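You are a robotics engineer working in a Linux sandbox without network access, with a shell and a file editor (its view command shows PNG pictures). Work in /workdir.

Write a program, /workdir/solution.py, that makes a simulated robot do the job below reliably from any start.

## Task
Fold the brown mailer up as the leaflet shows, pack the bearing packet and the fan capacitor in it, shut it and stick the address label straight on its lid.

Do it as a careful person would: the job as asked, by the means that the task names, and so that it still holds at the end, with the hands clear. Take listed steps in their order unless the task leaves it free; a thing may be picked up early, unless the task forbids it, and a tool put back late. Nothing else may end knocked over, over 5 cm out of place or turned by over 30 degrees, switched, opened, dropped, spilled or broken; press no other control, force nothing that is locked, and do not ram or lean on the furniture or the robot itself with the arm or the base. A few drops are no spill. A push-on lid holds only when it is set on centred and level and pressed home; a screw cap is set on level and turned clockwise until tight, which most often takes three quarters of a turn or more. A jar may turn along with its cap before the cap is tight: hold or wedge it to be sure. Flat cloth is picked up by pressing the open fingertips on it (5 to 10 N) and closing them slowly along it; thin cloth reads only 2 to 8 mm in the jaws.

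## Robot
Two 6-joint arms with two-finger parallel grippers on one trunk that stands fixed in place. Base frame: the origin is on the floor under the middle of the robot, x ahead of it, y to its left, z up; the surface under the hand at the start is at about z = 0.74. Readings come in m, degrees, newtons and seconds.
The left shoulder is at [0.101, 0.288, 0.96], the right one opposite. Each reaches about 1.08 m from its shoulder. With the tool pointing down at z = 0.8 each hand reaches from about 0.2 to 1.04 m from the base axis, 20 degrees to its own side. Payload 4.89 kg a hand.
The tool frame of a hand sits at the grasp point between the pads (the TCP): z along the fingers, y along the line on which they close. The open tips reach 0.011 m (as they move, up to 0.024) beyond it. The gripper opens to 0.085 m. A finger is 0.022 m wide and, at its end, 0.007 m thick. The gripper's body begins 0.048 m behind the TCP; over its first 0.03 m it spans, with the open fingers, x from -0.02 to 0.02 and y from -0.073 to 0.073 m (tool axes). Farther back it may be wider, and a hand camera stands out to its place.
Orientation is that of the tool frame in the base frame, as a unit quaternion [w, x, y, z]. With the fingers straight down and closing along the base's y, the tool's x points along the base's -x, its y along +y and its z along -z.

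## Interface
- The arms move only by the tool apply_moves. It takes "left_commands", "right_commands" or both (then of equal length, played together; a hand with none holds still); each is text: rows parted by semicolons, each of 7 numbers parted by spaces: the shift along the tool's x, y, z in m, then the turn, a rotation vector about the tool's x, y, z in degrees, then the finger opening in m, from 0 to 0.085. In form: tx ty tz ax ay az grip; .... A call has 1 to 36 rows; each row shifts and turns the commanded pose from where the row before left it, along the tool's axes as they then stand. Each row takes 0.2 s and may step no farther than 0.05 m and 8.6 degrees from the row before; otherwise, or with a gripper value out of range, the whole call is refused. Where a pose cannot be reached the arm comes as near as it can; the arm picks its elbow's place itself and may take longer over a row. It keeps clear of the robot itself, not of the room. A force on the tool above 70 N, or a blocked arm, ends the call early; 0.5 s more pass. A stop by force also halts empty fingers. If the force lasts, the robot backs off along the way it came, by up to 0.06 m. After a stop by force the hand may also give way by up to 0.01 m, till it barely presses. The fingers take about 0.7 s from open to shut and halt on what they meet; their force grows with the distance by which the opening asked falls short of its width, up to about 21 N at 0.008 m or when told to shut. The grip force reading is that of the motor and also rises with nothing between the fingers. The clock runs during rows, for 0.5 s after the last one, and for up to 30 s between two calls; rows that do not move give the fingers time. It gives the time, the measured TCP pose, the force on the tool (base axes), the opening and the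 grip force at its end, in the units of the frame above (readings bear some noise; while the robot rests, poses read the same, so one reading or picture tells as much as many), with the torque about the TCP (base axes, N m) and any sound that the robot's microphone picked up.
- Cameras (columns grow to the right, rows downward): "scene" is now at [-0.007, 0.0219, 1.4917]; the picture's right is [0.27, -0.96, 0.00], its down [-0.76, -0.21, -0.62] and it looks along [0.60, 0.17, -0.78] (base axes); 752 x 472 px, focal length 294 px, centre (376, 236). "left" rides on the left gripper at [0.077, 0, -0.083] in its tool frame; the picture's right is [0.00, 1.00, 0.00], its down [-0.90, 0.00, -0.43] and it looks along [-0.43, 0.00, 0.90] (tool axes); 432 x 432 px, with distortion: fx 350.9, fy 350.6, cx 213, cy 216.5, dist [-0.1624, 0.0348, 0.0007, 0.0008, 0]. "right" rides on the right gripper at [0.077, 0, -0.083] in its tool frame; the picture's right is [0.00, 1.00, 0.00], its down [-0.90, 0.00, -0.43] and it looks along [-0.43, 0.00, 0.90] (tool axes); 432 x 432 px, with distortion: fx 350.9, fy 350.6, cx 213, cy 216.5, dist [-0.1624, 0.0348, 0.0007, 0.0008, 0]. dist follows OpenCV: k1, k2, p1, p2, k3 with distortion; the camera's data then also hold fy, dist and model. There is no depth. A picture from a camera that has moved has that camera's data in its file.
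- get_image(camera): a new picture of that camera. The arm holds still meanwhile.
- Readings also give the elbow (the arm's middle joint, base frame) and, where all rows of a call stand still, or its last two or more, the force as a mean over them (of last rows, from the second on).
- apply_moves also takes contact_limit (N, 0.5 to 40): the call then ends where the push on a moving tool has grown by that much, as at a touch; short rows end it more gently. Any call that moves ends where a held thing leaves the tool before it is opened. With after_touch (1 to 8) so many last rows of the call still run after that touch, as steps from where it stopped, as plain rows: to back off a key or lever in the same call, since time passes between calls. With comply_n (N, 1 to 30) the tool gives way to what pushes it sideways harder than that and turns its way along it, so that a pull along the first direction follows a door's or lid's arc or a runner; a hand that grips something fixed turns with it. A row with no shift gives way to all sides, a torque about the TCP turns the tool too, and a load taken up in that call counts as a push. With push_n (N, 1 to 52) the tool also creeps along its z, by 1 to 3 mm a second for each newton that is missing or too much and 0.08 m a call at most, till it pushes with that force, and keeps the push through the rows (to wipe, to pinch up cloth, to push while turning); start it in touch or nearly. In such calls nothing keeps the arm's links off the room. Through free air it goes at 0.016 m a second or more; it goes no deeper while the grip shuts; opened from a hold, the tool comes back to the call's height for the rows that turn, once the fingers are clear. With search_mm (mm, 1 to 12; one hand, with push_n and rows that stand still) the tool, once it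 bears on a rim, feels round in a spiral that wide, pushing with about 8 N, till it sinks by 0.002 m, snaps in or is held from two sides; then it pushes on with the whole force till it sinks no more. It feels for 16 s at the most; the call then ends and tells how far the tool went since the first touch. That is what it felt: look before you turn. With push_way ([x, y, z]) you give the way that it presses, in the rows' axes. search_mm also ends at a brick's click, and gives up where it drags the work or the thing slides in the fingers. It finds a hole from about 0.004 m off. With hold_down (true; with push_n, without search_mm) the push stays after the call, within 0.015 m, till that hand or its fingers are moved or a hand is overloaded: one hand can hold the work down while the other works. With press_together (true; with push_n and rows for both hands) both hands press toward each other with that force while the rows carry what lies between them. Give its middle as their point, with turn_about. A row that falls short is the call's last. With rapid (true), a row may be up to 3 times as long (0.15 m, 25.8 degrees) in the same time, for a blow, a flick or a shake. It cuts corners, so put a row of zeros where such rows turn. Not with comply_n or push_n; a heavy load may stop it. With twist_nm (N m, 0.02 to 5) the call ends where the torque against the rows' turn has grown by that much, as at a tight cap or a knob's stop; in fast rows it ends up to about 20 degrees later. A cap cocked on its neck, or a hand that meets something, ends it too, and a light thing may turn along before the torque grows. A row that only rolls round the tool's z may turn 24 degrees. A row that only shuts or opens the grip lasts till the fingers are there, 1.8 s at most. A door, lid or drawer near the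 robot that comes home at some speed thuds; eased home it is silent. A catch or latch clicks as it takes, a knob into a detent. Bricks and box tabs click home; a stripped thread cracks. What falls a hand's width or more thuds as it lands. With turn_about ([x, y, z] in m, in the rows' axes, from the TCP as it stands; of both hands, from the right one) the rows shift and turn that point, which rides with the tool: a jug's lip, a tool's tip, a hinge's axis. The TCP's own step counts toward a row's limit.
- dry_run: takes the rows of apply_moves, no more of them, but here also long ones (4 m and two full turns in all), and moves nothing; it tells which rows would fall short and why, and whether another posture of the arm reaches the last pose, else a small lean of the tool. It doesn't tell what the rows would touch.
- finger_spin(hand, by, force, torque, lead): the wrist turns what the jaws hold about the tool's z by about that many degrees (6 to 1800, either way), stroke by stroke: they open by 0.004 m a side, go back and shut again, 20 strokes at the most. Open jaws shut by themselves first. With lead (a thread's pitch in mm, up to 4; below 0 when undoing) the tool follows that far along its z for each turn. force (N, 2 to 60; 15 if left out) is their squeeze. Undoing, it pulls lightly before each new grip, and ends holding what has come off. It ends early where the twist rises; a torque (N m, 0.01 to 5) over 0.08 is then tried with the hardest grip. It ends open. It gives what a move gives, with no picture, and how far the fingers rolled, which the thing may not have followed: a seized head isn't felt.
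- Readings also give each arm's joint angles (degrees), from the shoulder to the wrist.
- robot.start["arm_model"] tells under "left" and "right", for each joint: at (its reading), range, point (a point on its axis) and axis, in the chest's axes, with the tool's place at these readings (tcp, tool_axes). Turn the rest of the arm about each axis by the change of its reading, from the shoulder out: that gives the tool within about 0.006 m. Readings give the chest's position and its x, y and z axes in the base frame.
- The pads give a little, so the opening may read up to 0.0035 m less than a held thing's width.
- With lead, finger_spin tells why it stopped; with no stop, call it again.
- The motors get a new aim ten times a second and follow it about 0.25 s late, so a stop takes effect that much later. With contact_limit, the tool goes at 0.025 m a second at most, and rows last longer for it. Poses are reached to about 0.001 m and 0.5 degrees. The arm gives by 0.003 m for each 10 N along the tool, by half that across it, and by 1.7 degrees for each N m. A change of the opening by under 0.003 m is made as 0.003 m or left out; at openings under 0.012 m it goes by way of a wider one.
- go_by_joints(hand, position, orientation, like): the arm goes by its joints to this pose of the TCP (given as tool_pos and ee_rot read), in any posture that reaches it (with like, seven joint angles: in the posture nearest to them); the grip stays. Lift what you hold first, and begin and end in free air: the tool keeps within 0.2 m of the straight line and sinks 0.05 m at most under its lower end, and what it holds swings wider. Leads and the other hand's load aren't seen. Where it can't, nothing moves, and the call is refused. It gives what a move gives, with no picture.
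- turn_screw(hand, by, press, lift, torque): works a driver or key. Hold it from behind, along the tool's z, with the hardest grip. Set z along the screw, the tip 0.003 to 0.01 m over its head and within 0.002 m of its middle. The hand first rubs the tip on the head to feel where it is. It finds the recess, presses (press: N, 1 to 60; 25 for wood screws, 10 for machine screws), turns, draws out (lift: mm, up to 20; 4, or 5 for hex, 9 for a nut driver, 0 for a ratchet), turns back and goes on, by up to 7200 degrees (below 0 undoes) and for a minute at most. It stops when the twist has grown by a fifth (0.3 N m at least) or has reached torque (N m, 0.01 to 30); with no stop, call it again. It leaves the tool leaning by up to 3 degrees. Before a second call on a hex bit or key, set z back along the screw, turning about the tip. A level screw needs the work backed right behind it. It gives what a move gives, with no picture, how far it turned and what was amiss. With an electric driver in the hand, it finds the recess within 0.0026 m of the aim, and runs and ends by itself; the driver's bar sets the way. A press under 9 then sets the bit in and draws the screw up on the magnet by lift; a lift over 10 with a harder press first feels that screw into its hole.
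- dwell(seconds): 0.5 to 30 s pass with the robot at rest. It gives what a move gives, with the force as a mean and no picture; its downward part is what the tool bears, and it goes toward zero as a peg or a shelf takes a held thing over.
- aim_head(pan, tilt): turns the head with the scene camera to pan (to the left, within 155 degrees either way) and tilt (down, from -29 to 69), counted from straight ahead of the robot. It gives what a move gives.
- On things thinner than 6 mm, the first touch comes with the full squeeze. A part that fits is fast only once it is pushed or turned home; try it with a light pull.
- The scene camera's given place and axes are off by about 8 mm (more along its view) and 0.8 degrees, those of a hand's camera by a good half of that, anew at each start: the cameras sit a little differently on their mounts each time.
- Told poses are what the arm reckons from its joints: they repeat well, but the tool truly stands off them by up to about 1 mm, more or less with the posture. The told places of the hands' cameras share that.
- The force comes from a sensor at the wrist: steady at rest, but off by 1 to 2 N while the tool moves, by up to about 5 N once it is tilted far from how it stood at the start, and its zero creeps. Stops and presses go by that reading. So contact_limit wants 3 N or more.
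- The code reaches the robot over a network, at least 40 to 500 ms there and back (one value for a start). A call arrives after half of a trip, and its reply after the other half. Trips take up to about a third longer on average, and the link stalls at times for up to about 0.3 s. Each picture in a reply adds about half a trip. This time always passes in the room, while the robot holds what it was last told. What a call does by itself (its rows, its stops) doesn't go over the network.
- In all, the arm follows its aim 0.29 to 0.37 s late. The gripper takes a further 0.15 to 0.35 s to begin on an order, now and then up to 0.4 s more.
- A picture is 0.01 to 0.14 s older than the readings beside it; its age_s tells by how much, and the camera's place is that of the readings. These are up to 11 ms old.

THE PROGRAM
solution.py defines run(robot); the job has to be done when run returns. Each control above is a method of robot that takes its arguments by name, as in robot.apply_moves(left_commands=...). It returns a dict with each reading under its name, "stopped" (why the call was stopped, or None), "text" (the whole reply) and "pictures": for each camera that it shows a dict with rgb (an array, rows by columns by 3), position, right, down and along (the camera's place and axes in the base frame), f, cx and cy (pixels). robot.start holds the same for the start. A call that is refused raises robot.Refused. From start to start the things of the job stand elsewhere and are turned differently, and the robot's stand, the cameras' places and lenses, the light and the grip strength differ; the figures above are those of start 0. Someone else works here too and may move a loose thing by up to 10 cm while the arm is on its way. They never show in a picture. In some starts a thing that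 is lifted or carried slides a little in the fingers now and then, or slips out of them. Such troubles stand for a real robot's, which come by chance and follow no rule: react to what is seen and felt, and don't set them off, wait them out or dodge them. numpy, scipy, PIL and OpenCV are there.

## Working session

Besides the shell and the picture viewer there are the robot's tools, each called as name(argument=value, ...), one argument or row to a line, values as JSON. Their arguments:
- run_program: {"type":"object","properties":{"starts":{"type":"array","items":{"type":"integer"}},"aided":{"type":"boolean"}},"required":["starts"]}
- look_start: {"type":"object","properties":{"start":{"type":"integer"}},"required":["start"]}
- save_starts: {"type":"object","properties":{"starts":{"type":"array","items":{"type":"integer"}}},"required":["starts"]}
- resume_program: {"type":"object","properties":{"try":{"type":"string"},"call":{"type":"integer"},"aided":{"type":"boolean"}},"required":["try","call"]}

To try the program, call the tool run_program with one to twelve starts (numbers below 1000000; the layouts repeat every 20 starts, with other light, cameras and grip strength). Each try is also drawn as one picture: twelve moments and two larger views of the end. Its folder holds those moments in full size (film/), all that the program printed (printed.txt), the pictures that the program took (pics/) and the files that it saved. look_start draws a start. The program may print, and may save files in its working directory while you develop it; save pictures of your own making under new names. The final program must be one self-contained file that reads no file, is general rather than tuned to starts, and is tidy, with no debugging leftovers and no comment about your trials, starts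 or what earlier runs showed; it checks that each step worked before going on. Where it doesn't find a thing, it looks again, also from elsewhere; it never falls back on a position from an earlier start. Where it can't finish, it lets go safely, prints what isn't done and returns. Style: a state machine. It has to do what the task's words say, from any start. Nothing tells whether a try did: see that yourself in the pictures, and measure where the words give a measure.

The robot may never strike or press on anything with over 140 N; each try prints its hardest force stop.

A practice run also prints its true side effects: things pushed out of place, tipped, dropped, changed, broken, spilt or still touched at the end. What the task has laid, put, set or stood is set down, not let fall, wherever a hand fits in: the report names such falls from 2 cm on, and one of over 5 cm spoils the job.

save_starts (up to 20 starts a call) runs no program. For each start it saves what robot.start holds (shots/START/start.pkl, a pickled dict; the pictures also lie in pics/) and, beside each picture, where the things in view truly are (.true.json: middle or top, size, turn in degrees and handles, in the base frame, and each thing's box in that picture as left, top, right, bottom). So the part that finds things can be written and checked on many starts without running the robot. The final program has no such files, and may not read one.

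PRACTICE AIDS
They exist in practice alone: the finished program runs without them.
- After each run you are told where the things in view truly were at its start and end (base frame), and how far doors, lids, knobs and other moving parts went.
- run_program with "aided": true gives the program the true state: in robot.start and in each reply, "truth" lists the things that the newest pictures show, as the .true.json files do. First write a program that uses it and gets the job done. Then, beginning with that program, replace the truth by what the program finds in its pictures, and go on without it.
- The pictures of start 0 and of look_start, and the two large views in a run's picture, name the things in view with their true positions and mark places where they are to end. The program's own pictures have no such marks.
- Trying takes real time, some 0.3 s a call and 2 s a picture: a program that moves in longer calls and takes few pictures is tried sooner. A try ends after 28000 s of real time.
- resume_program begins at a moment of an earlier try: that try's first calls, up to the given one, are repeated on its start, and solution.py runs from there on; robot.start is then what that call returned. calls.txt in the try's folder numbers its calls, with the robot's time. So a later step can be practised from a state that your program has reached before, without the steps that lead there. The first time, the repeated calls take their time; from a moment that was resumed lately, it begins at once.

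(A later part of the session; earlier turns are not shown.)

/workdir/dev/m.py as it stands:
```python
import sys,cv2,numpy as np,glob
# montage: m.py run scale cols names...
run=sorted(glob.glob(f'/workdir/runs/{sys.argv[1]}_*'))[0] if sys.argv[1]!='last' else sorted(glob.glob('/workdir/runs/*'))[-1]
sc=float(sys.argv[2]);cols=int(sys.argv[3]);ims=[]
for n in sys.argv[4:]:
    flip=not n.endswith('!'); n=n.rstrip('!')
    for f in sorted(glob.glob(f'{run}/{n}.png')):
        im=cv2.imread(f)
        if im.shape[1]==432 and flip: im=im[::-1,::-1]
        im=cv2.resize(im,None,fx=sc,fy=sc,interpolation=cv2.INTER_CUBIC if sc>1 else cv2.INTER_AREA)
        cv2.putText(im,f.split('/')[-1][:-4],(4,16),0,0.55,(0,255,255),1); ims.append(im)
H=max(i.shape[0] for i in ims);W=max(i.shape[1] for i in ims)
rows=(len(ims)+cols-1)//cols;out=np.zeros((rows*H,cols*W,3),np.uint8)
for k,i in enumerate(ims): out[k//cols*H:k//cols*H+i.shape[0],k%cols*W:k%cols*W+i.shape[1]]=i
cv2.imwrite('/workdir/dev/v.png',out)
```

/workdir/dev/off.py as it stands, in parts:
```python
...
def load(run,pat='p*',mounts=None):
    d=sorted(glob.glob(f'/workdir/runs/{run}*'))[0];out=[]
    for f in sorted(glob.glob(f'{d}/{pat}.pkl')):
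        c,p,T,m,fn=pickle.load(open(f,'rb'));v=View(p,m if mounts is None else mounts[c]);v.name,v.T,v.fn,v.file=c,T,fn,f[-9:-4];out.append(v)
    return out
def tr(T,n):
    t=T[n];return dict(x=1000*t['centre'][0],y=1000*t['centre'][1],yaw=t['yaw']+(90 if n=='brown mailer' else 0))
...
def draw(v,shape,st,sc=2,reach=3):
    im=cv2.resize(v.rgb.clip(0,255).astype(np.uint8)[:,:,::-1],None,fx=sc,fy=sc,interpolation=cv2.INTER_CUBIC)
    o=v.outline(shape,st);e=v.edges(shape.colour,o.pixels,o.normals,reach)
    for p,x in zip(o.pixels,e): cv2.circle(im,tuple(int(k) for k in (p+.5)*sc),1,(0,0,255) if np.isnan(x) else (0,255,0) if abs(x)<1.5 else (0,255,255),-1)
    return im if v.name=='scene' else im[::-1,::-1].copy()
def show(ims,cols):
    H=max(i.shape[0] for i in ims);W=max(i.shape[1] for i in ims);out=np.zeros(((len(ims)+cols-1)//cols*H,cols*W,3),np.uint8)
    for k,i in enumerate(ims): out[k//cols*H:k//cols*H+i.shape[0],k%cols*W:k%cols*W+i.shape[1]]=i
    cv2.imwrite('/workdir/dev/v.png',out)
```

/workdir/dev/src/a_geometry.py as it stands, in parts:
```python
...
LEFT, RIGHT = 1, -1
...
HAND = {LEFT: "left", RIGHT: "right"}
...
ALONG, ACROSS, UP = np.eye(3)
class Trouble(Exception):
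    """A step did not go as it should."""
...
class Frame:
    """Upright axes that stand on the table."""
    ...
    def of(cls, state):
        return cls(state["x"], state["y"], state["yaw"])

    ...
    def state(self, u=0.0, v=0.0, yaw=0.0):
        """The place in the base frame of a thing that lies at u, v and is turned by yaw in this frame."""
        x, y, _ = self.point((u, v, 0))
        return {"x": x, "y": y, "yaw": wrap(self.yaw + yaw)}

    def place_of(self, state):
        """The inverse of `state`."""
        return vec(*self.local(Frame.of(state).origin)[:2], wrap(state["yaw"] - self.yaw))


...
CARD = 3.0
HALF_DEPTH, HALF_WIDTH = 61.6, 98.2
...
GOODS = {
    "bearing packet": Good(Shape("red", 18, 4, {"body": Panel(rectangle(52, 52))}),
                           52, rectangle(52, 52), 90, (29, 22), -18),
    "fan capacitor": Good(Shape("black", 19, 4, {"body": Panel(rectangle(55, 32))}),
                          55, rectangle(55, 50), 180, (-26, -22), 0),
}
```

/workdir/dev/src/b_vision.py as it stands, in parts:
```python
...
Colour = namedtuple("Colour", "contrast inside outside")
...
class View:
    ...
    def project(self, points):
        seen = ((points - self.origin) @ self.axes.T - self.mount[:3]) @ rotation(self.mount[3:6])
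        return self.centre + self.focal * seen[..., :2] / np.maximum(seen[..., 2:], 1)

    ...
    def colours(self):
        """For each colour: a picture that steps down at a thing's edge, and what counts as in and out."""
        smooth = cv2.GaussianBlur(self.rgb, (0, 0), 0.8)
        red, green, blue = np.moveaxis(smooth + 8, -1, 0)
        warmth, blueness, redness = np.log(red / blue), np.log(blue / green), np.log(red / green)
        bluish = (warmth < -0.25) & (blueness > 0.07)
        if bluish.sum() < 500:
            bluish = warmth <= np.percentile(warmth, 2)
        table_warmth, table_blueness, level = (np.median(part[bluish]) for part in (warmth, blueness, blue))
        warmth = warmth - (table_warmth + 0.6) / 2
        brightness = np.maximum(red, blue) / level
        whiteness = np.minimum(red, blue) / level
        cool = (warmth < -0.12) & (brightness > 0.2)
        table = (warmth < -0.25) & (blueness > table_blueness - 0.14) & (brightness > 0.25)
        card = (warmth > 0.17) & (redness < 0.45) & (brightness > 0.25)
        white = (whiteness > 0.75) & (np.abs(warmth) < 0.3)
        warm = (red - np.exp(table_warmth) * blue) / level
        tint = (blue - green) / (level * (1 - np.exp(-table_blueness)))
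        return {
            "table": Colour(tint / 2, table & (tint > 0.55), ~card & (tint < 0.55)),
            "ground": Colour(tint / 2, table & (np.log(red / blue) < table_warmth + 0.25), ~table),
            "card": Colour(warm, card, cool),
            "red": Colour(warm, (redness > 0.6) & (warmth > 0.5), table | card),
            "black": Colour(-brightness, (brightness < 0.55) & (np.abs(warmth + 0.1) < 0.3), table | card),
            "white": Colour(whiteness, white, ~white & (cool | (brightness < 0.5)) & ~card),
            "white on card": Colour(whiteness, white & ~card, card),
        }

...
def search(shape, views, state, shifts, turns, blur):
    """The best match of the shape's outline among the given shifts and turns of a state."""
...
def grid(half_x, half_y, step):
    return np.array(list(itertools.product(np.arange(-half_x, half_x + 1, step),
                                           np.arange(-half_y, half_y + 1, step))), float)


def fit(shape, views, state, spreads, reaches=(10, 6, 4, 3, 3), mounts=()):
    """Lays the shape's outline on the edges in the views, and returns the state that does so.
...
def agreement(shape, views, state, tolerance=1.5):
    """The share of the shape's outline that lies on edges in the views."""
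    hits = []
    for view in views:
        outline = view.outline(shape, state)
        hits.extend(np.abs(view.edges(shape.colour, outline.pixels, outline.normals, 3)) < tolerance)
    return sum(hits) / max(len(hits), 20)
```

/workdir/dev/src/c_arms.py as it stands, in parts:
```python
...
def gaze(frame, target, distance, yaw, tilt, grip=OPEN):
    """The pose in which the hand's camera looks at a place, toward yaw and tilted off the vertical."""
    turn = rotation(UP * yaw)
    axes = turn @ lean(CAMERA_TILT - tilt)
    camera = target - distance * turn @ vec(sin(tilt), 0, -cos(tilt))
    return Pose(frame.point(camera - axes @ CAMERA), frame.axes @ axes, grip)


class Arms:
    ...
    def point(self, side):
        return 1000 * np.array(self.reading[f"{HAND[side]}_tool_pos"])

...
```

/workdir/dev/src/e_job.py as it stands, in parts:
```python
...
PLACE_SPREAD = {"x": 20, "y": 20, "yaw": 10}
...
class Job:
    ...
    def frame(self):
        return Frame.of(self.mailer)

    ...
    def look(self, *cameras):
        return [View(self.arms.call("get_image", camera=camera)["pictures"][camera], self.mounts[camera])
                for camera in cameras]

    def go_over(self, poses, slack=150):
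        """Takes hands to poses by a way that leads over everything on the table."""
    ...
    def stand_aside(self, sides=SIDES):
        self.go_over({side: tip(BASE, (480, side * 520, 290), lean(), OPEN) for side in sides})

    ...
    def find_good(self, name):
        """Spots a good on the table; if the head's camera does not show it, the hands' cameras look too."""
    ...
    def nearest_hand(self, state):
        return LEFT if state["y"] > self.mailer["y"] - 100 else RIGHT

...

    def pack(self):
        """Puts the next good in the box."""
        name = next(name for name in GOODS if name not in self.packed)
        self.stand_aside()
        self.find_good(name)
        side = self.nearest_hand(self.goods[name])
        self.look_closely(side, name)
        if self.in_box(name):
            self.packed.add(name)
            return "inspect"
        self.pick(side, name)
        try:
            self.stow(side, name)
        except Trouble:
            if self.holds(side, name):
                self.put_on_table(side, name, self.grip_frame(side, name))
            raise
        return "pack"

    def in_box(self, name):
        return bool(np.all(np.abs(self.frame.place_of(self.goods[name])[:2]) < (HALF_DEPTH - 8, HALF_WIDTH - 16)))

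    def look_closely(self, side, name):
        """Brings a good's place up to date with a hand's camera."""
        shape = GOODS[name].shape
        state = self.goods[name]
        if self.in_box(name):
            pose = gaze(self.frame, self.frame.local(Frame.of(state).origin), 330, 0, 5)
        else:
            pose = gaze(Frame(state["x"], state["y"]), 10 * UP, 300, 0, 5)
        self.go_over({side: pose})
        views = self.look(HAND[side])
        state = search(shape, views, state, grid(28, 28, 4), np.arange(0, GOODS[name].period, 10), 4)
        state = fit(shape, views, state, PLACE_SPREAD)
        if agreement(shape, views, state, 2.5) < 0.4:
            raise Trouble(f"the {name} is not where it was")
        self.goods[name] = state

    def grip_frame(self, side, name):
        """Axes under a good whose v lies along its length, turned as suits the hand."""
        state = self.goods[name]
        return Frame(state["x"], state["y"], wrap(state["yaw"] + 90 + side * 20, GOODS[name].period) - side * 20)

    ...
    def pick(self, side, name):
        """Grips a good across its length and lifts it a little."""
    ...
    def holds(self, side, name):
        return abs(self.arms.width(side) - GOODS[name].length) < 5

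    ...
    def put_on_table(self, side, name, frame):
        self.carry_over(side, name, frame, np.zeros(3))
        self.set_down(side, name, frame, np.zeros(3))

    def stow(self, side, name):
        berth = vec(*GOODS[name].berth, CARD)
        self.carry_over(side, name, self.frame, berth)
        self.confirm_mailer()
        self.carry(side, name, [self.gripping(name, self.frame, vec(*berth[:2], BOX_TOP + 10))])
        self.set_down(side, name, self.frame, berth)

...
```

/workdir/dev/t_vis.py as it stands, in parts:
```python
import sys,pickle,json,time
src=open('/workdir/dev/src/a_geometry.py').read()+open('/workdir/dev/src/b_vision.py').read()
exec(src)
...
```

```bash
cd /workdir; cat dev/src/c_arms.py dev/src/d_plan.py; cat dev/hook.py; cat dev/mk; cat dev/off.py
```

```text
# ---------------------------------------------------------------- the arms

Pose = namedtuple("Pose", "point axes grip rows", defaults=(None, None, None, 1))
DOWN = np.diag([-1.0, 1.0, -1.0])
OPEN = 85.0
PAD_HALF_WIDTH, PAD = 11.0, 6.5
CAMERA, CAMERA_TILT = vec(77, 0, -83), 25.5
EASY_YAW = 35.0


def lean(along=0.0, across=0.0, yaw=0.0):
    """A hand that points down, turned by yaw, with its wrist tipped toward +u and +v."""
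    return rotation((-across, along, 0)) @ rotation(UP * yaw) @ DOWN


def lean_out(side, along=0.0, outward=0.0, yaw=0.0):
    """The same for the left side, and its mirror image for the right."""
    return lean(along, side * outward, side * yaw)


def lean_of(side, axes):
    """The three angles of `lean`, with the yaw counted the way the wrist can turn."""
    up = -axes[:, 2]
    tilt = up[:2] * np.degrees(np.arccos(np.clip(up[2], -1, 1))) / (np.linalg.norm(up[:2]) + 1e-12)
    twist = rotation((tilt[1], -tilt[0], 0)) @ axes @ DOWN
    yaw = np.degrees(np.arctan2(twist[1, 0], twist[0, 0]))
    return vec(*tilt, wrap(yaw + side * EASY_YAW) - side * EASY_YAW)


def finger_length(grip):
    """How far the fingertips stand beyond the tool's point."""
    return np.sqrt(57.5 ** 2 - (grip / 2 - 5.5) ** 2) - 33


def tip_radius(axes, normal):
    """How far the shut fingertips reach out along a normal."""
    return PAD_HALF_WIDTH * abs(normal @ axes[:, 0]) + PAD * abs(normal @ axes[:, 1])


def tip(frame, place, axes, grip=0.0, at=(0, 0, 0), rows=1):
    """The pose that brings the point between the fingertips, plus `at` in the tool's axes, to a place."""
    return Pose(frame.point(place - axes @ (UP * finger_length(grip) + at)), frame.axes @ axes, grip, rows)


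def gaze(frame, target, distance, yaw, tilt, grip=OPEN):
    """The pose in which the hand's camera looks at a place, toward yaw and tilted off the vertical."""
    turn = rotation(UP * yaw)
    axes = turn @ lean(CAMERA_TILT - tilt)
    camera = target - distance * turn @ vec(sin(tilt), 0, -cos(tilt))
    return Pose(frame.point(camera - axes @ CAMERA), frame.axes @ axes, grip)


class Arms:
    """Turns poses into rows, and keeps the newest readings and the commanded poses."""

    ROWS_A_CALL = 36

    def __init__(self, robot):
        self.robot = robot
        self.reading = robot.start
        self.aim = {side: self.pose(side) for side in SIDES}
        self.heard = ""

    def pose(self, side):
        w, x, y, z = self.reading[f"{HAND[side]}_ee_rot"]
        return Pose(self.point(side), Rotation.from_quat([x, y, z, w]).as_matrix(), min(self.width(side), OPEN))

    def point(self, side):
        return 1000 * np.array(self.reading[f"{HAND[side]}_tool_pos"])

    def force(self, side):
        return np.array(self.reading[f"{HAND[side]}_contact_force"])

    def width(self, side):
        return 1000 * self.reading[f"{HAND[side]}_grip_width"]

    def call(self, control, **arguments):
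        try:
            reply = getattr(self.robot, control)(**arguments)
        except self.robot.Refused as refusal:
            raise Trouble(f"the robot refused a call: {refusal}") from refusal
        self.reading = {**self.reading, **reply}
        self.heard += reply.get("heard") or ""
        return reply

    def wait(self, seconds):
        self.call("dwell", seconds=seconds)

    def resume_from_reading(self, side):
        self.aim[side] = self.pose(side)._replace(grip=self.aim[side].grip)

    def steps(self, side, way, step):
        """Cuts a way into poses that are one row apart. What a pose leaves out stays as it was."""
        poses, last = [], self.aim[side]
        for pose in way:
            pose = Pose(*(old if new is None else new for old, new in zip(last, pose)))
            start, end = lean_of(side, last.axes), lean_of(side, pose.axes)
            turn = np.linalg.norm(end[:2] - start[:2]) + abs(end[2] - start[2])
            count = int(np.ceil(max(pose.rows, np.linalg.norm(pose.point - last.point) / step, turn / 8.4)))
            for share in np.arange(1, count + 1) / count:
                poses.append(Pose(last.point + share * (pose.point - last.point),
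                                  lean(*(start + share * (end - start))), pose.grip))
            last = pose
        return poses

    def rows(self, side, poses):
        rows = []
        for last, pose in zip([self.aim[side]] + poses, poses):
            values = (*(pose.point - last.point) @ last.axes / 1000,
                      *rotation_vector(last.axes.T @ pose.axes), pose.grip / 1000)
            rows.append(" ".join(f"{value:.5f}" for value in values))
        return ";".join(rows)

    def move(self, ways, step=45.0, **options):
        """Plays each hand's way, going on from its commanded pose: for moves under load.

        The robot halts when something slides out of the fingers. As card does that in
        the course of folding, the way is then taken up again.
        """
        plans = {side: self.steps(side, way, step) for side, way in ways.items()}
        while any(plans.values()):
            count = min(max(len(plan) for plan in plans.values()), self.ROWS_A_CALL)
            batch = {side: (plan + [(plan or [self.aim[side]])[-1]] * count)[:count] for side, plan in plans.items()}
            commands = {f"{HAND[side]}_commands": self.rows(side, poses) for side, poses in batch.items()}
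            stopped = self.call("apply_moves", **commands, **options)["stopped"]
            if stopped:
                row = re.search(r"row (\d+)", stopped)
                count = int(np.clip(int(row.group(1)), 1, count)) if row else count
            for side, poses in batch.items():
                self.aim[side] = poses[count - 1]
                plans[side] = plans[side][count:]
                if stopped:
                    self.resume_from_reading(side)
                    plans[side] = self.steps(side, [poses[count - 1]], step) + plans[side]
            if stopped and "left the tool" not in stopped:
                raise Trouble(stopped)

    def touch(self, side, pose, force=4.0):
        """Creeps toward a pose. Tells whether something stopped the hand on the way."""
        self.resume_from_reading(side)
        poses = self.steps(side, [pose], 1.0)[:self.ROWS_A_CALL]
        reply = self.call("apply_moves", **{f"{HAND[side]}_commands": self.rows(side, poses)}, contact_limit=force)
        self.aim[side] = poses[-1]
        self.resume_from_reading(side)
        return bool(reply["stopped"])

    def travel(self, ways, step=45.0, slack=6.0):
        """Plays ways that begin and end free of load, and checks that the hands got there."""
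        for side in ways:
            self.resume_from_reading(side)
        self.move(ways, step)
        for side in ways:
            if np.linalg.norm(self.point(side) - self.aim[side].point) > slack:
                raise Trouble(f"the {HAND[side]} hand did not reach its place")

    def rise(self, sides, height):
        """Lifts hands straight up out of a touch."""
        for side in sides:
            self.resume_from_reading(side)
        self.move({side: [Pose(self.point(side) + UP * min(20, height), rows=2), Pose(self.point(side) + UP * height)]
                   for side in sides})

    def bear_down(self, side, force):
        """Presses down from a touch, and keeps pressing while the other hand works."""
        way = [float(part) for part in -UP @ self.aim[side].axes]
        self.move({side: [Pose(rows=5)]}, push_n=force, push_way=way, hold_down=True)


# ---------------------------------------------------------------- planning on the table

OVERHANG_DEPTH, BOX_DEPTH = 25.0, 85.0
BALANCE = 55.0
PLAY = 1.5
CORNER = vec(HALF_DEPTH + PAD_HALF_WIDTH + PLAY, EAR_END + PAD + PLAY, 0)

# Two fingertips in opposite inner corners of the blank cage it. `corners` holds the left
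# and the right hand's corner, `easy` the blank's yaw at which the hands stand side by side.
Cage = namedtuple("Cage", "corners easy")
CAGES = [Cage({side: CORNER * (side * along, side * across, 0) for side in SIDES}, easy)
         for along, across, easy in ((-1, 1, -25), (1, 1, 25), (1, -1, 155), (-1, -1, 205))]
PUSH = Cage({side: CORNER * (1, side, 0) for side in SIDES}, 0)


class Site:
    """The table from above, in axes that lie on its front edge, with what stands on it."""

    CELL = 4.0
    LOW, HIGH = vec(-300, -900), vec(800, 900)

    def __init__(self, frame, views, mailer, goods):
        self.frame, self.goods = frame, goods
        u, v = np.meshgrid(*(np.arange(low, high, self.CELL) for low, high in zip(self.LOW, self.HIGH)), indexing="ij")
        points = frame.point(np.stack([u, v, 0 * u], axis=-1))
        free = u < 20
        for view in views:
            covered = view.silhouette(MAILER, mailer)
            near = cv2.dilate(covered, np.ones((5, 5), np.uint8)) > 0
            table = view.colours["ground"].inside | (covered > 0) | near & view.colours["card"].inside
            free |= view.sample(table, view.project(points)) > 0.5
        for state in goods.values():
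            free |= np.linalg.norm(points - Frame.of(state).origin, axis=-1) < 60
        self.standing = cv2.morphologyEx((~free).astype(np.uint8), cv2.MORPH_OPEN, np.ones((5, 5), np.uint8))

    def islands(self):
        """The places of the small things that stand by themselves, largest first."""
        _, _, stats, middles = cv2.connectedComponentsWithStats(self.standing)
        areas = stats[:, cv2.CC_STAT_AREA] * self.CELL ** 2
        return [self.frame.state(*(self.LOW + self.CELL * middles[index, ::-1]))
                for index in np.argsort(-areas) if 50 ** 2 < areas[index] < 260 ** 2]

    def cells(self, places):
        return ((places[..., :2] - self.LOW) / self.CELL)[..., ::-1]

    def room(self, standing=True, goods=()):
        """A function that tells how far places are from the standing things and the named goods."""
        taken = self.standing * np.uint8(standing)
        for name in goods:
            corners = Frame.of(self.goods[name]).point([(u, v, 0) for u, v in GOODS[name].footprint])
            cv2.fillConvexPoly(taken, np.round(16 * self.cells(self.frame.local(corners))).astype(np.int32), 1, shift=4)
        distance = self.CELL * np.minimum(cv2.distanceTransform(1 - taken, cv2.DIST_L2, 5), 100)
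        return lambda places: View.sample(distance, self.cells(places))


def folding_room(site, goods, across):
    """How much room is to spare for the hands if the blank is folded at these places along the edge."""
    def least(room, *zones):
        zone = np.vstack([grid(length / 2, width, 10) + (length / 2, 0) for length, width in zones])
        return room(zone + np.column_stack([0 * across, across])[:, None]).min(axis=1)

    return np.minimum(least(site.room(), (220, 340), (340, 150)),
                      least(site.room(False, goods), (300, 240), (340, 150)))


def plan_slide(site, mailer, goods, shoulders):
    """The strokes that bring the blank before the edge, lid away from it, past the named goods.

    Each stroke is a cage and a list of the blank's states. None if there is no way.
    """
    step, turn, regrip = 12.0, 6.0, 400.0
    start = site.frame.place_of(Frame.of(mailer).state(BALANCE))
    u = start[0] + step * np.arange(min(0, np.ceil((45 - start[0]) / step)), max(1, (330 - start[0]) / step))
    v = start[1] + step * np.arange(-35, 36)
    yaws = start[2] + np.arange(0, 360, turn)
    middles = np.stack(np.meshgrid(u, v, indexing="ij"), axis=-1).reshape(-1, 1, 2)
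    first = np.linalg.norm(middles[:, 0] - start[:2], axis=1).argmin()

    def placed(points, yaw):
        return middles + ((points - BALANCE * ALONG) @ rotation(UP * yaw).T)[:, :2]

    anything, standing = site.room(True, goods), site.room()
    gaps = np.array([anything(placed(MAILER.points[::3], yaw)).min(axis=1) for yaw in yaws])
    blank_cost = np.where(gaps >= min(10, gaps[0, first] - 1), 1 + (np.maximum(35 - gaps, 0) / 10) ** 2, np.inf)
    costs = np.full((len(CAGES), *gaps.shape), np.inf)
    for (index, cage), (layer, yaw) in itertools.product(enumerate(CAGES), enumerate(yaws)):
        if abs(wrap(yaw - cage.easy)) <= 74:
            fingers = placed(np.array([cage.corners[side] for side in SIDES]), yaw)
            stretch = np.linalg.norm(fingers - [site.frame.local(shoulders[side])[:2] for side in SIDES], axis=-1)
            fits = (anything(fingers) > 20) & (standing(fingers) > 65) & (stretch < 880)
            crowding = (np.maximum(110 - standing(fingers).min(axis=1), 0) / 20) ** 2
            overhang = 20 * np.maximum(6 - fingers[..., 0].min(axis=1), 0)
            costs[index, layer] = np.where(fits.all(axis=1), blank_cost[layer] + crowding + overhang, np.inf)
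    costs = costs.reshape(len(CAGES), len(yaws), len(u), len(v))
    costs[:, :, [0, -1]] = np.where(np.isclose(u[[0, -1], None], start[0]), costs[:, :, [0, -1]], np.inf)

    nodes = np.arange(costs.size).reshape(costs.shape)
    usable = np.flatnonzero(np.isfinite(costs))
    where = np.array(np.unravel_index(usable, costs.shape))
    moves = [((0, *move), np.linalg.norm(move * vec(20, step, step)), 0)
             for move in itertools.product((-1, 0, 1), repeat=3) if any(move)]
    moves += [((change, 0, 0, 0), 0, regrip) for change in range(1, len(CAGES))]
    links = []
    for move, length, extra in moves:
        targets = np.ravel_multi_index(where + np.array(move)[:, None], costs.shape, ("wrap", "wrap", "clip", "clip"))
        keep = np.isfinite(costs.flat[targets])
        links.append((usable[keep], targets[keep], length * costs.flat[targets[keep]] + extra))
    sources, targets, weights = (np.concatenate(column) for column in zip(*links))
    graph = coo_matrix((weights, (sources, targets)), shape=(costs.size, costs.size)).tocsr()
    totals, before, _ = dijkstra(graph, indices=nodes.reshape(len(CAGES), len(yaws), -1)[:, 0, first],
                                 return_predecessors=True, min_only=True)

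    base_y = site.frame.point(np.column_stack([0 * v, v, 0 * v]))[:, 1]
    spare = folding_room(site, goods, v)
    place_cost = np.where((spare > 8) & (np.abs(base_y - 40) < 160),
                          ((base_y - 20) / 4) ** 2 + 20 * np.maximum(30 - spare, 0), np.inf)
    staged = (np.abs(wrap(yaws)) <= turn / 2)[:, None, None] & (np.abs(u - 160) <= 20)[:, None]
    totals = np.where(staged, totals.reshape(costs.shape) + place_cost, np.inf)
    if not np.isfinite(totals.min()):
        return None
    path = [totals.argmin()]
    while before[path[-1]] >= 0:
        path.append(before[path[-1]])
    strokes = []
    for index, group in itertools.groupby(zip(*np.unravel_index(path[::-1], costs.shape)), key=lambda node: node[0]):
        states = [Frame.of(site.frame.state(u[row], v[column], yaws[layer])).state(-BALANCE)
                  for _, layer, row, column in group]
        strokes.append((CAGES[index], states))
    return strokes


def plan_parking(site, name, strokes, shoulder):
    """The nearest place for a good that is clear of the blank's way and of the folding."""
    places = grid(180, 800, 15) + (240, 0)
    way = np.vstack([MAILER.place(state, MAILER.owners, MAILER.points)[::6] for _, states in strokes for state in states])
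    last = site.frame.place_of(strokes[-1][1][-1])
    way = np.vstack([site.frame.local(way)[:, :2], grid(160, 250, 20) + (160, last[1])])
    from_way = np.linalg.norm(places[:, None] - way, axis=-1).min(axis=1)
    from_others = site.room(True, [other for other in site.goods if other != name])(places[None])[0]
    stretch = np.linalg.norm(places - site.frame.local(shoulder)[:2], axis=1)
    cost = np.linalg.norm(places - site.frame.place_of(site.goods[name])[:2], axis=1)
    cost += 10 * np.maximum(95 - from_others, 0) + 10 * np.maximum(90 - from_way, 0)
    cost[(from_way < 55) | (from_others < 55) | (stretch > 850) | (stretch < 400)] = np.inf
    if not np.isfinite(cost.min()):
        raise Trouble(f"there is no free place for the {name}")
    return places[cost.argmin()]


def plan_station(site, label, side):
    """The place for the packed box: in easy reach, and clear of the hand that fetches the label."""
    places = grid(90, 300, 10) + (BOX_DEPTH + 90, 0)
    zone = grid(115, 150, 10) + (45, 0)
    spare = site.room()(zone + places[:, None]).min(axis=1)
    approach = site.frame.local(Frame.of(label).point(np.linspace(-200 * ALONG, 0 * ALONG, 20)))[:, :2]
    outside = np.maximum(np.abs(approach - places[:, None]) - (HALF_DEPTH, HALF_WIDTH), 0)
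    from_approach = np.linalg.norm(outside, axis=-1).min(axis=1)
    x, y, _ = site.frame.point(np.column_stack([places, np.zeros(len(places))])).T
    cost = np.hypot(2 * (x - 550), y + side * 90) + 10 * np.maximum(20 - spare, 0) + 10 * np.maximum(70 - from_approach, 0)
    return site.frame.state(*places[cost.argmin()])


# ================================================================ DEV HOOK
import pickle, sys, os, traceback
_SH={'front wall':'F','back wall':'B','lid':'lid','tuck flap':'tuck','left outer wall':'Lo','left wall top':'Lt','left inner wall':'Li','right outer wall':'Ro','right wall top':'Rt','right inner wall':'Ri','left front ear':'eLF','right front ear':'eRF','left back ear':'eLB','right back ear':'eRB','left lid wing':'wL','right lid wing':'wR'}
_KEY={'F':'front','B':'back','lid':'lid','tuck':'tuck'}
for _s,_n in((1,'L'),(-1,'R')): _KEY.update({_n+'o':('outer',_s),_n+'t':('top',_s),_n+'i':('inner',_s),'e'+_n+'F':('front ear',_s),'e'+_n+'B':('back ear',_s),'w'+_n:('wing',_s)})
class _D: n=0;job=None;T={};last={};pics=0
def _log(*a):
    with open('log.txt','a') as f: print(*a,file=f)
def _f(v,n=0): return ','.join(f'{x:.{n}f}' for x in v)
def _truth(name):
    t=_D.T.get(name)
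    return None if t is None else dict(x=1000*t['centre'][0],y=1000*t['centre'][1],z=1000*t['centre'][2]-740,yaw=t['yaw'],tilt=t.get('tilt',0))
def _tang(): return {_SH[k[13:]]:t['now'] for k,t in _D.T.items() if k[13:] in _SH and 'now' in t}
_call0=Arms.call
def _call(self,control,**a):
    r=_call0(self,control,**a);_D.n+=1
    for t in r.get('truth') or []: _D.T[t['name']]=t
    st=[f for f in traceback.extract_stack()[:-1] if f.name not in('call','move','travel','wait','look','rise','bear_down','go_over','touch','descend','carry','confirm_mailer','<listcomp>','_call')]
    o=f"#{_D.n} [{self.reading['clock']:.0f}] {st[-1].name}:{st[-1].lineno}"
    if control=='get_image':
        c=a['camera'];p=r['pictures'][c];_D.pics+=1
        pickle.dump((c,p,dict(_D.T),_D.job.mounts[c].copy(),st[-1].name),open(f'p{_D.n:04d}.pkl','wb'));cv2.imwrite(f'p{_D.n:04d}.png',p['rgb'][:,:,::-1])
        _log(o,'pic',c);return r
    fr=Frame.of(_D.job.mailer) if _D.job.mailer else BASE
    for s in SIDES:
        F=self.force(s)@fr.axes
        if HAND[s]+'_commands' in a or np.linalg.norm(F)>5:
            P=self.pose(s);o+=f" {HAND[s][0]}:{_f(fr.local(P.point+P.axes[:,2]*finger_length(max(P.grip,0))),1)} F={_f(F)}"+(f" w={P.grip:.1f}" if P.grip>0.3 else '')
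    if r['stopped']: o+=' STOP '+r['stopped'][:70]
    if r.get('heard'): o+=' HEARD '+r['heard']
    if 'out of reach' in r['text'] or 'short' in r['text']: o+=' SHORT '+' '.join(l for l in r['text'].split('\n') if 'out of reach' in l or 'short' in l)[:160]
    ch=[]
    for k,v in _tang().items():
        if abs(v-_D.last.get(k,0))>1.5: ch.append(f'{k}={v:.0f}');_D.last[k]=v
    for n in('brown mailer','bearing packet','fan capacitor','label feeder','address label'):
        t=_truth(n)
        if t:
            v=vec(t['x'],t['y'],t['z'],t['yaw'],t['tilt'])
            if n not in _D.last or np.abs(v-_D.last[n]).max()>1.5: ch.append(f"{n.split()[-1]}@{_f(v)}");_D.last[n]=v
    _log(o+(' | '+' '.join(ch) if ch else ''))
    with open('texts.txt','a') as f: print(o,'\n',r['text'],file=f)
    return r
Arms.call=_call
_init0=Job.__init__
def _init(self,robot):
    _init0(self,robot);_D.job=self
    for t in robot.start.get('truth') or []: _D.T[t['name']]=t
Job.__init__=_init

def _err(st):
    t=_truth('brown mailer');A=_tang()
    if t is None or not st: return ''
    return 'err '+_f((st['x']-t['x'],st['y']-t['y'],wrap(st['yaw']-t['yaw']-90)),1)+' '+' '.join(f"{k}={st.get(_KEY[k],0):.0f}/{A[k]:.0f}" for k in _KEY if k in A and abs(st.get(_KEY[k],0)-A[k])>2.5)
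_fm0=Job.find_mailer
def _fm(self,views):
    try: _fm0(self,views)
    finally: _log(f'   SEEN agree={agreement(MAILER,views,self.mailer):.2f} depth={self.depth:.1f} y={self.mailer["y"]:.0f} yaw={self.mailer["yaw"]:.1f}',_err(self.mailer) or ' '.join(f"{k}={self.mailer[v]:.0f}" for k,v in _KEY.items() if v in self.mailer))
Job.find_mailer=_fm
def _seen(fn,get):
    f0=getattr(Job,fn)
    def f(self,*a):
        try: return f0(self,*a)
        finally:
            n,st,off=get(self,*a);t=_truth(n)
            if st: _log(f'   SEEN {fn} {n}',_f((st['x'],st['y'],st['yaw']),1),'err '+_f((st['x']-t['x'],st['y']-t['y'],wrap(st['yaw']-t['yaw']-off,90)),1) if t and fn!='pick' else '')
    setattr(Job,fn,f)
_seen('find_label',lambda j:('address label',j.label,90))
_seen('look_closely',lambda j,s,n:(n,j.goods.get(n),0))
_seen('pick',lambda j,s,n:(n,j.goods.get(n),0))
_RESUME=None
def _wrapstate(name):
    f0=getattr(Job,name)
    def f(self):
        self.visits[name]-=1
        pickle.dump(({k:(v and v.state() if k=='table' else v and v.standing if k=='site' else v) for k,v in vars(self).items() if k!='arms'},{s:tuple(p) for s,p in self.arms.aim.items()},self.arms.reading,_D.n,_D.T),open(f'state_{_D.n:04d}_{name}.pk','wb'))
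        self.visits[name]+=1
        _log(f'STATE {name} call {_D.n}')
        try: return f0(self)
        except Trouble as t: _log('TROUBLE',name,t);raise
    setattr(Job,name,f)
for _n in('survey','inspect','bring_to_edge','fold_back_wall','fold_front_wall','fold_ears','fold_side_wall','move_box','pack','fold_wings','shut_lid','stick_label','press_label'):
    if hasattr(Job,_n): _wrapstate(_n)
def _site(j,standing):
    if standing is None: return None
    s=Site.__new__(Site);s.frame,s.goods,s.standing=j.table,{},standing;return s
def run(robot):
    if _RESUME:
        d,aim,rd,_D.n,T=pickle.load(open(_RESUME,'rb'))
        robot.start={**rd,**robot.start}
        j=Job(robot);vars(j).update(d);j.table=d['table'] and Frame.of(d['table']);j.site=_site(j,d.get('site'));j.arms.aim={s:Pose(*p) for s,p in aim.items()};_D.T={**T,**_D.T}
    else: j=Job(robot)
    if 'experiment' in globals():
        for s in SIDES: j.arms.aim[s]=j.arms.pose(s)
        _D.n=globals().get('CALL',_D.n)
        return experiment(j)
    j.run();_log('END',j.state,dict(j.visits),'troubles',dict(j.troubles),'calls',_D.n,'pics',_D.pics)
#!/bin/bash
# mk [clean|resume-state-file [experiment.py]]: builds solution.py
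cd /workdir; cat dev/src/*.py > solution.py
if [ "$1" != clean ]; then cat dev/hook.py >> solution.py; [ -n "$1" ] && echo "_RESUME='$(realpath $1)'" >> solution.py; [ -n "$2" ] && cat $2 >> solution.py; fi
python3 -m pyflakes solution.py 2>/dev/null | head; python3 -c "exec(open('/workdir/solution.py').read())"
import glob,pickle,sys,time
import os
if os.path.exists("/workdir/dev/v.png"): os.remove("/workdir/dev/v.png")
exec(''.join(open(f).read() for f in sorted(glob.glob('/workdir/dev/src/*.py'))))
np.set_printoptions(precision=1,suppress=True,linewidth=170)
def load(run,pat='p*',mounts=None):
    d=sorted(glob.glob(f'/workdir/runs/{run}*'))[0];out=[]
    for f in sorted(glob.glob(f'{d}/{pat}.pkl')):
        c,p,T,m,fn=pickle.load(open(f,'rb'));v=View(p,m if mounts is None else mounts[c]);v.name,v.T,v.fn,v.file=c,T,fn,f[-9:-4];out.append(v)
    return out
def tr(T,n):
    t=T[n];return dict(x=1000*t['centre'][0],y=1000*t['centre'][1],yaw=t['yaw']+(90 if n=='brown mailer' else 0))
def calib(views,mounts):
    st=search(MAILER,views[:1],{"x":650,"y":0,"yaw":0},grid(300,450,25),np.arange(0,360,10),18)
    st=search(MAILER,views[:1],st,grid(24,24,6),np.arange(-9,10,3),7)
    return fit(MAILER,views,st,PLACE_SPREAD,(30,20,12,8,5,4,3,3),[(m,SCENE_CAMERA_ERROR if c=='scene' else HAND_CAMERA_ERROR) for c,m in mounts.items()])
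def fresh(): return {c:np.zeros(7) for c in('scene','left','right')}
def ortho(v,fr,ur,vr,z,res):
    U,V=np.meshgrid(np.arange(ur[1],ur[0],-res),np.arange(vr[1],vr[0],-res),indexing='ij')
    m=v.project(fr.point(np.stack([U,V,0*U+z],-1))).astype(np.float32)
    return cv2.remap(v.rgb,m[...,0],m[...,1],cv2.INTER_CUBIC).clip(0,255).astype(np.uint8)[:,:,::-1].copy()
def draw(v,shape,st,sc=2,reach=3):
    im=cv2.resize(v.rgb.clip(0,255).astype(np.uint8)[:,:,::-1],None,fx=sc,fy=sc,interpolation=cv2.INTER_CUBIC)
    o=v.outline(shape,st);e=v.edges(shape.colour,o.pixels,o.normals,reach)
    for p,x in zip(o.pixels,e): cv2.circle(im,tuple(int(k) for k in (p+.5)*sc),1,(0,0,255) if np.isnan(x) else (0,255,0) if abs(x)<1.5 else (0,255,255),-1)
    return im if v.name=='scene' else im[::-1,::-1].copy()
def show(ims,cols):
    H=max(i.shape[0] for i in ims);W=max(i.shape[1] for i in ims);out=np.zeros(((len(ims)+cols-1)//cols*H,cols*W,3),np.uint8)
    for k,i in enumerate(ims): out[k//cols*H:k//cols*H+i.shape[0],k%cols*W:k%cols*W+i.shape[1]]=i
    cv2.imwrite('/workdir/dev/v.png',out)
```

```bash
cd /workdir; python3 dev/m.py 043 1 3 p0248 p0249 p0250; ls runs/043_start4/ | tail -30
```

```text
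pics
printed.txt
solution.py
state_0000_survey.pk
state_0017_bring_to_edge.pk
state_0033_bring_to_edge.pk
state_0049_inspect.pk
state_0053_fold_back_wall.pk
state_0078_fold_front_wall.pk
state_0094_fold_ears.pk
state_0115_fold_ears.pk
state_0136_fold_side_wall.pk
state_0157_fold_side_wall.pk
state_0179_move_box.pk
state_0188_inspect.pk
state_0192_pack.pk
state_0215_pack.pk
state_0219_inspect.pk
state_0223_pack.pk
state_0246_pack.pk
state_0253_inspect.pk
state_0257_pack.pk
state_0264_inspect.pk
state_0268_pack.pk
state_0275_inspect.pk
state_0279_pack.pk
state_0286_inspect.pk
state_0290_pack.pk
state_0297_inspect.pk
texts.txt
```

View /workdir/dev/v.png

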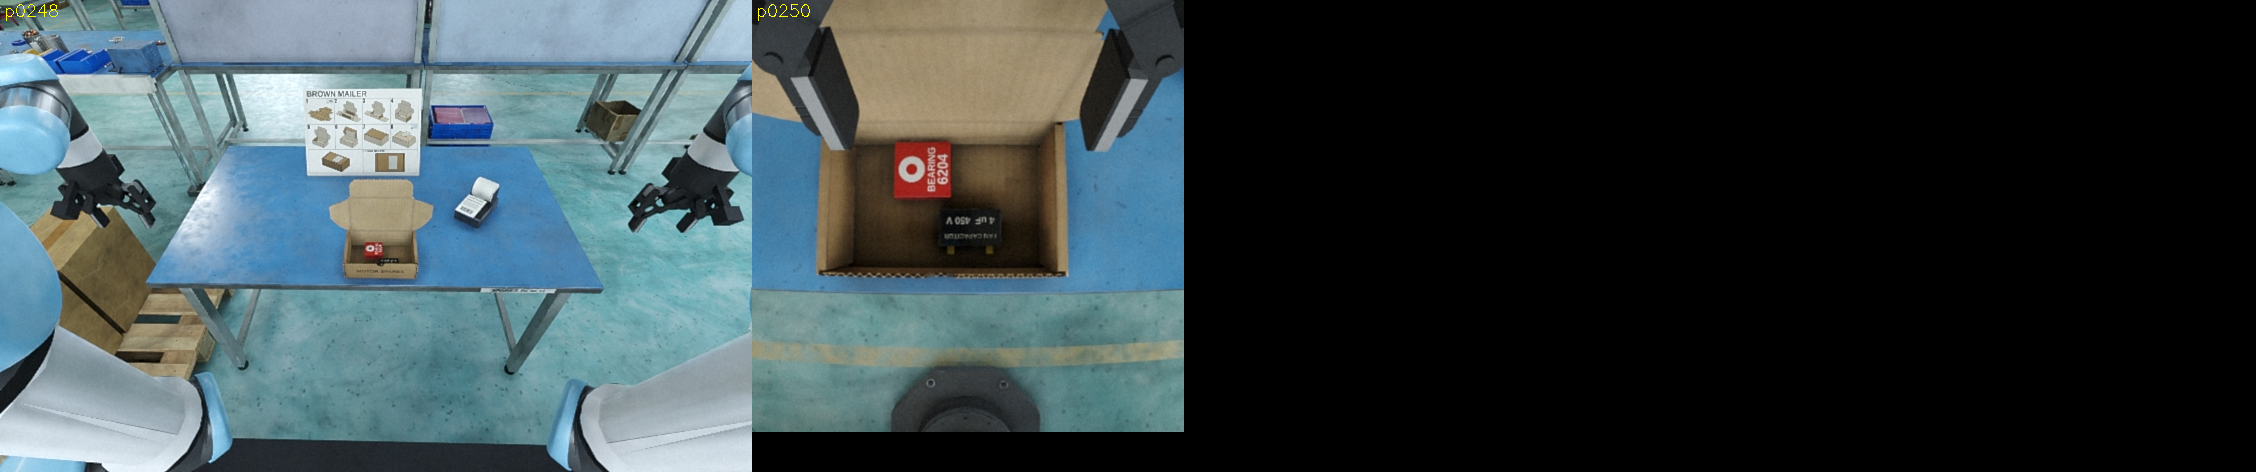

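```bash
cd /workdir; dev/l '#24[0-9]|#25[0-3]|SEEN|TROUBLE' 043 | tail -32 | cut -c1-190
```

```text
   SEEN pick bearing packet 663.0,405.6,-1.4 
   SEEN agree=0.73 depth=84.9 y=16 yaw=0.6 err 1.1,0.0,0.6 F=85/89 B=94/89 lid=-5/1 Lo=93/90 Li=95/98 eLF=83/90 eLB=83/90 wL=0/8 eRF=83/90 eRB=83/90
   SEEN look_closely bearing packet 666.8,36.5,0.6 err -1.2,-0.5,-0.4
   SEEN agree=0.79 depth=83.8 y=16 yaw=0.6 err -0.0,-0.4,0.6 lid=-4/-1 Li=95/98 eLF=83/90 eLB=84/90 wL=0/8 eRF=84/90 eRB=83/90
   SEEN look_closely fan capacitor 782.6,329.1,120.7 err 1.6,1.1,-0.3
   SEEN pick fan capacitor 782.1,327.2,121.6 
   SEEN agree=0.72 depth=83.6 y=15 yaw=0.3 err -0.2,-0.6,0.3 F=86/89 lid=-4/-1 Lo=92/90 Li=95/98 eLF=83/90 eLB=83/90 wL=0/8 eRF=81/90 eRB=83/90
#242 [585] stow:1370 l:-26.4,-22.3,84.5 F=-0,-0,-0 w=56.0 | capacitor@610,-7,86,90,0
#243 [587] set_down:1354 l:-25.8,-22.1,39.2 F=-1,1,0 w=56.0 | capacitor@611,-7,41,90,0
#244 [595] set_down:1355 l:-25.1,-22.1,11.3 F=-1,0,0 w=56.0 STOP stopped in row 32 (left hand): the force on the tool changed by as muc | capacitor@611,-7,13,90,0
#245 [597] set_down:1358 l:-25.2,-22.1,13.4 F=-1,-0,0 w=64.8
#246 [599] set_down:1360 l:-25.7,-21.9,122.7 F=-1,0,0 w=64.8
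#247 [604] stand_aside:850 l:-155.8,504.0,291.4 F=-1,-1,-1 w=84.7 r:-159.8,-534.6,290.1 F=-1,0,0 w=85.0
#249 [608] look_closely:1289 l:4.3,-20.6,212.7 F=-0,0,-1 w=84.7
   SEEN look_closely fan capacitor 632.2,-4.5,100.3 err 21.2,2.5,10.3
TROUBLE pack the fan capacitor is not where it was
#251 [610] loosen:815 l:4.2,-20.5,212.5 F=-0,1,-2 w=84.7 r:-159.5,-534.6,290.0 F=-1,0,0 w=85.0
#252 [612] loosen:816 l:4.1,-20.3,242.7 F=-2,1,-1 w=84.7 r:-159.8,-534.4,320.2 F=-1,-0,0 w=85.0
#253 [616] stand_aside:850 l:-155.4,504.6,291.8 F=-1,-0,0 w=84.7 r:-159.4,-534.2,289.5 F=-1,-0,1 w=85.0
   SEEN agree=0.80 depth=83.8 y=16 yaw=0.6 err -0.0,-0.4,0.6 Li=95/98 eLF=83/90 eLB=84/90 wL=0/8 eRF=83/90 eRB=83/90
   SEEN look_closely fan capacitor 632.2,-4.5,100.3 err 21.2,2.5,10.3
TROUBLE pack the fan capacitor is not where it was
   SEEN agree=0.79 depth=83.8 y=16 yaw=0.7 err -0.1,-0.3,0.7 lid=-4/-1 Li=95/98 eLF=83/90 eLB=84/90 wL=0/8 eRF=83/90 eRB=83/90
   SEEN look_closely fan capacitor 633.3,-6.5,100.3 err 22.3,0.5,10.3
TROUBLE pack the fan capacitor is not where it was
   SEEN agree=0.78 depth=83.8 y=16 yaw=0.7 err -0.0,-0.4,0.7 Li=95/98 eLF=83/90 eLB=84/90 wL=0/8 eRF=84/90 eRB=83/90
   SEEN look_closely fan capacitor 633.3,-6.5,100.3 err 22.3,0.5,10.3
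TROUBLE pack the fan capacitor is not where it was
   SEEN agree=0.79 depth=83.8 y=16 yaw=0.6 err -0.0,-0.3,0.6 Li=95/98 eLF=83/90 eLB=84/90 wL=0/8 eRF=84/90 eRB=83/90
   SEEN look_closely fan capacitor 632.2,-5.5,100.3 err 21.2,1.5,10.3
TROUBLE pack the fan capacitor is not where it was
   SEEN agree=0.78 depth=83.8 y=15 yaw=0.7 err 0.0,-0.6,0.7 lid=-4/-1 Li=95/98 eLF=83/90 eLB=84/90 wL=0/8 eRF=84/90 eRB=84/90
```

```bash
cd /workdir; cat > /tmp/t1.py <<'E'
exec(open('/workdir/dev/off.py').read())
v=load('043','p0250')[0]
st=tr(v.T,'fan capacitor');st['z']=3
print(st)
fr=Frame.of(st)
sm=cv2.GaussianBlur(v.rgb,(0,0),0.8)
for p in [(0,0,22),(20,12,22),(-24,0,22),(0,13,22),(0,-13,22),(36,0,3),(-36,0,3),(0,25,3),(0,-28,3),(60,0,3),(-50,30,3)]:
    px=v.project(fr.point(p));c=sm[int(px[1]),int(px[0])]
    r,g,b=c+8
    print(p,px,c,round(np.log(r/b),2),round(np.log(r/g),2),[int(x[int(px[1]),int(px[0])]) for x in v.colours['black'][1:]])
ims=[draw(v,GOODS['fan capacitor'].shape,st,2)]
for k in (1,2): ims.append(cv2.resize(np.repeat(v.colours['black'][k][::-1,::-1,None],3,2).astype(np.uint8)*255,None,fx=2,fy=2))
show([i[250:750,200:800] for i in ims],3)
E
python3 /tmp/t1.py
```

```text
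{'x': 611.0, 'y': -7.0, 'yaw': 90.0, 'z': 3}
(0, 0, 22) [243.8 231.3] [20.3 20.8 21.7] -0.05 -0.02 [1, 0]
(20, 12, 22) [266.4 218. ] [15.8 19.1 17.4] -0.06 -0.13 [1, 0]
(-24, 0, 22) [216.9 231.2] [23.3 23.7 22. ] 0.04 -0.01 [1, 0]
(0, 13, 22) [243.9 216.7] [11.8 11.  10.1] 0.09 0.04 [1, 0]
(0, -13, 22) [243.7 245.8] [16.2 16.2 16.7] -0.02 -0.0 [1, 0]
(36, 0, 3) [281.8 230.7] [28.6 20.  10. ] 0.71 0.27 [0, 0]
(-36, 0, 3) [205.7 230.2] [24.4 17.5  8.9] 0.65 0.24 [0, 0]
(0, 25, 3) [243.9 203.8] [20.4 16.7  9. ] 0.51 0.14 [0, 0]
(0, -28, 3) [243.6 259.8] [34.5 25.3 12.3] 0.74 0.24 [0, 0]
(60, 0, 3) [307.2 230.8] [50.1 37.4 20.5] 0.71 0.25 [0, 1]
(-50, 30, 3) [190.7 198.2] [18.4 12.9  6.1] 0.63 0.23 [0, 0]
```

```bash
cd /workdir; python3 - <<'E'
import re
p='dev/src/b_vision.py';s=open(p).read()
s=s.replace('''        white = (whiteness > 0.75)''','''        shaded_card = (warmth > 0.4) & (redness < 0.45)
        white = (whiteness > 0.75)''')
s=s.replace('''            "red": Colour(warm, (redness > 0.6) & (warmth > 0.5), table | card),
            "black": Colour(-brightness, (brightness < 0.55) & (np.abs(warmth + 0.1) < 0.3), table | card),''',
'''            "red": Colour(warm, (redness > 0.6) & (warmth > 0.5), table | card | shaded_card),
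            "black": Colour(-brightness - 2 * np.maximum(red - blue, 0) / level,
                            (brightness < 0.55) & (np.abs(warmth + 0.1) < 0.3), table | card | shaded_card),''')
open(p,'w').write(s)
E
cat >> /tmp/t1.py <<'E'
sh=GOODS['fan capacitor'].shape
m=tr(v.T,'brown mailer');fr=Frame.of(m)
for name in GOODS:
    sh=GOODS[name].shape
    s0={**fr.state(0,0,90),'z':3}
    s=search(sh,[v],s0,grid(80,80,4),np.arange(0,GOODS[name].period,10),4)
    s=fit(sh,[v],s,PLACE_SPREAD)
    print(name,s,tr(v.T,name),agreement(sh,[v],s,2.5))
red,green,blue=np.moveaxis(sm+8,-1,0);w=np.log(red/blue);print(np.median(w[(w<-.25)&(np.log(blue/green)>.07)]))
E
python3 /tmp/t1.py
```

```text
{'x': 611.0, 'y': -7.0, 'yaw': 90.0, 'z': 3}
(0, 0, 22) [243.8 231.3] [20.3 20.8 21.7] -0.05 -0.02 [1, 0]
(20, 12, 22) [266.4 218. ] [15.8 19.1 17.4] -0.06 -0.13 [1, 0]
(-24, 0, 22) [216.9 231.2] [23.3 23.7 22. ] 0.04 -0.01 [1, 0]
(0, 13, 22) [243.9 216.7] [11.8 11.  10.1] 0.09 0.04 [1, 0]
(0, -13, 22) [243.7 245.8] [16.2 16.2 16.7] -0.02 -0.0 [1, 0]
(36, 0, 3) [281.8 230.7] [28.6 20.  10. ] 0.71 0.27 [0, 1]
(-36, 0, 3) [205.7 230.2] [24.4 17.5  8.9] 0.65 0.24 [0, 1]
(0, 25, 3) [243.9 203.8] [20.4 16.7  9. ] 0.51 0.14 [0, 1]
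(0, -28, 3) [243.6 259.8] [34.5 25.3 12.3] 0.74 0.24 [0, 1]
(60, 0, 3) [307.2 230.8] [50.1 37.4 20.5] 0.71 0.25 [0, 1]
(-50, 30, 3) [190.7 198.2] [18.4 12.9  6.1] 0.63 0.23 [0, 1]
bearing packet {'x': np.float64(665.8238583925367), 'y': np.float64(36.65601798006126), 'yaw': np.float64(90.23361416184432), 'z': 3} {'x': 668.0, 'y': 37.0, 'yaw': 1.0} 0.75
fan capacitor {'x': np.float64(613.6688168560547), 'y': np.float64(-7.394852512749204), 'yaw': np.float64(91.17573004803295), 'z': 3} {'x': 611.0, 'y': -7.0, 'yaw': 90.0} 0.7045454545454546
-0.7753724
```

```bash
cd /workdir; python3 - <<'E'
p='dev/src/e_job.py';s=open(p).read()
a=s.index('    def pack(self):');b=s.index('    def grip_frame(self')
s=s[:a]+'''    def pack(self):
        """Looks what lies in the box already, and puts the next good in."""
        if self.visits["pack"] > 1:
            self.look_into_box()
        if len(self.packed) == len(GOODS):
            return "inspect"
        name = next(name for name in GOODS if name not in self.packed)
        self.stand_aside()
        self.find_good(name)
        side = self.nearest_hand(self.goods[name])
        self.look_closely(side, name)
        self.pick(side, name)
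        try:
            self.stow(side, name)
        except Trouble:
            if self.holds(side, name):
                self.put_on_table(side, name, self.grip_frame(side, name))
            raise
        return "pack"

    def look_into_box(self):
        self.stand_aside([RIGHT])
        self.go_over({LEFT: gaze(self.frame, 10 * UP, 330, 0, 5)})
        views = self.look("left")
        self.packed = set()
        for name, good in GOODS.items():
            middle = {**self.frame.state(), "z": CARD}
            state = search(good.shape, views, middle, grid(76, 76, 4), np.arange(0, good.period, 10), 4)
            state = fit(good.shape, views, state, PLACE_SPREAD)
            inside = np.all(np.abs(self.frame.place_of(state)[:2]) < (HALF_DEPTH - 8, HALF_WIDTH - 16))
            if inside and agreement(good.shape, views, state, 2.5) > 0.35:
                self.packed.add(name)
                self.goods[name] = state

    def look_closely(self, side, name):
        """Brings a good's place on the table up to date with a hand's camera."""
        shape, state = GOODS[name].shape, self.goods[name]
        self.go_over({side: gaze(Frame(state["x"], state["y"]), 10 * UP, 300, 0, 5)})
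        views = self.look(HAND[side])
        state = search(shape, views, state, grid(28, 28, 4), np.arange(0, GOODS[name].period, 10), 4)
        state = fit(shape, views, state, PLACE_SPREAD)
        if agreement(shape, views, state, 2.5) < 0.4:
            raise Trouble(f"the {name} is not where it was")
        self.goods[name] = state

'''+s[b:]
open(p,'w').write(s)
E
dev/mk runs/043_start4/state_0246_pack.pk
```

```text
(no output)
```

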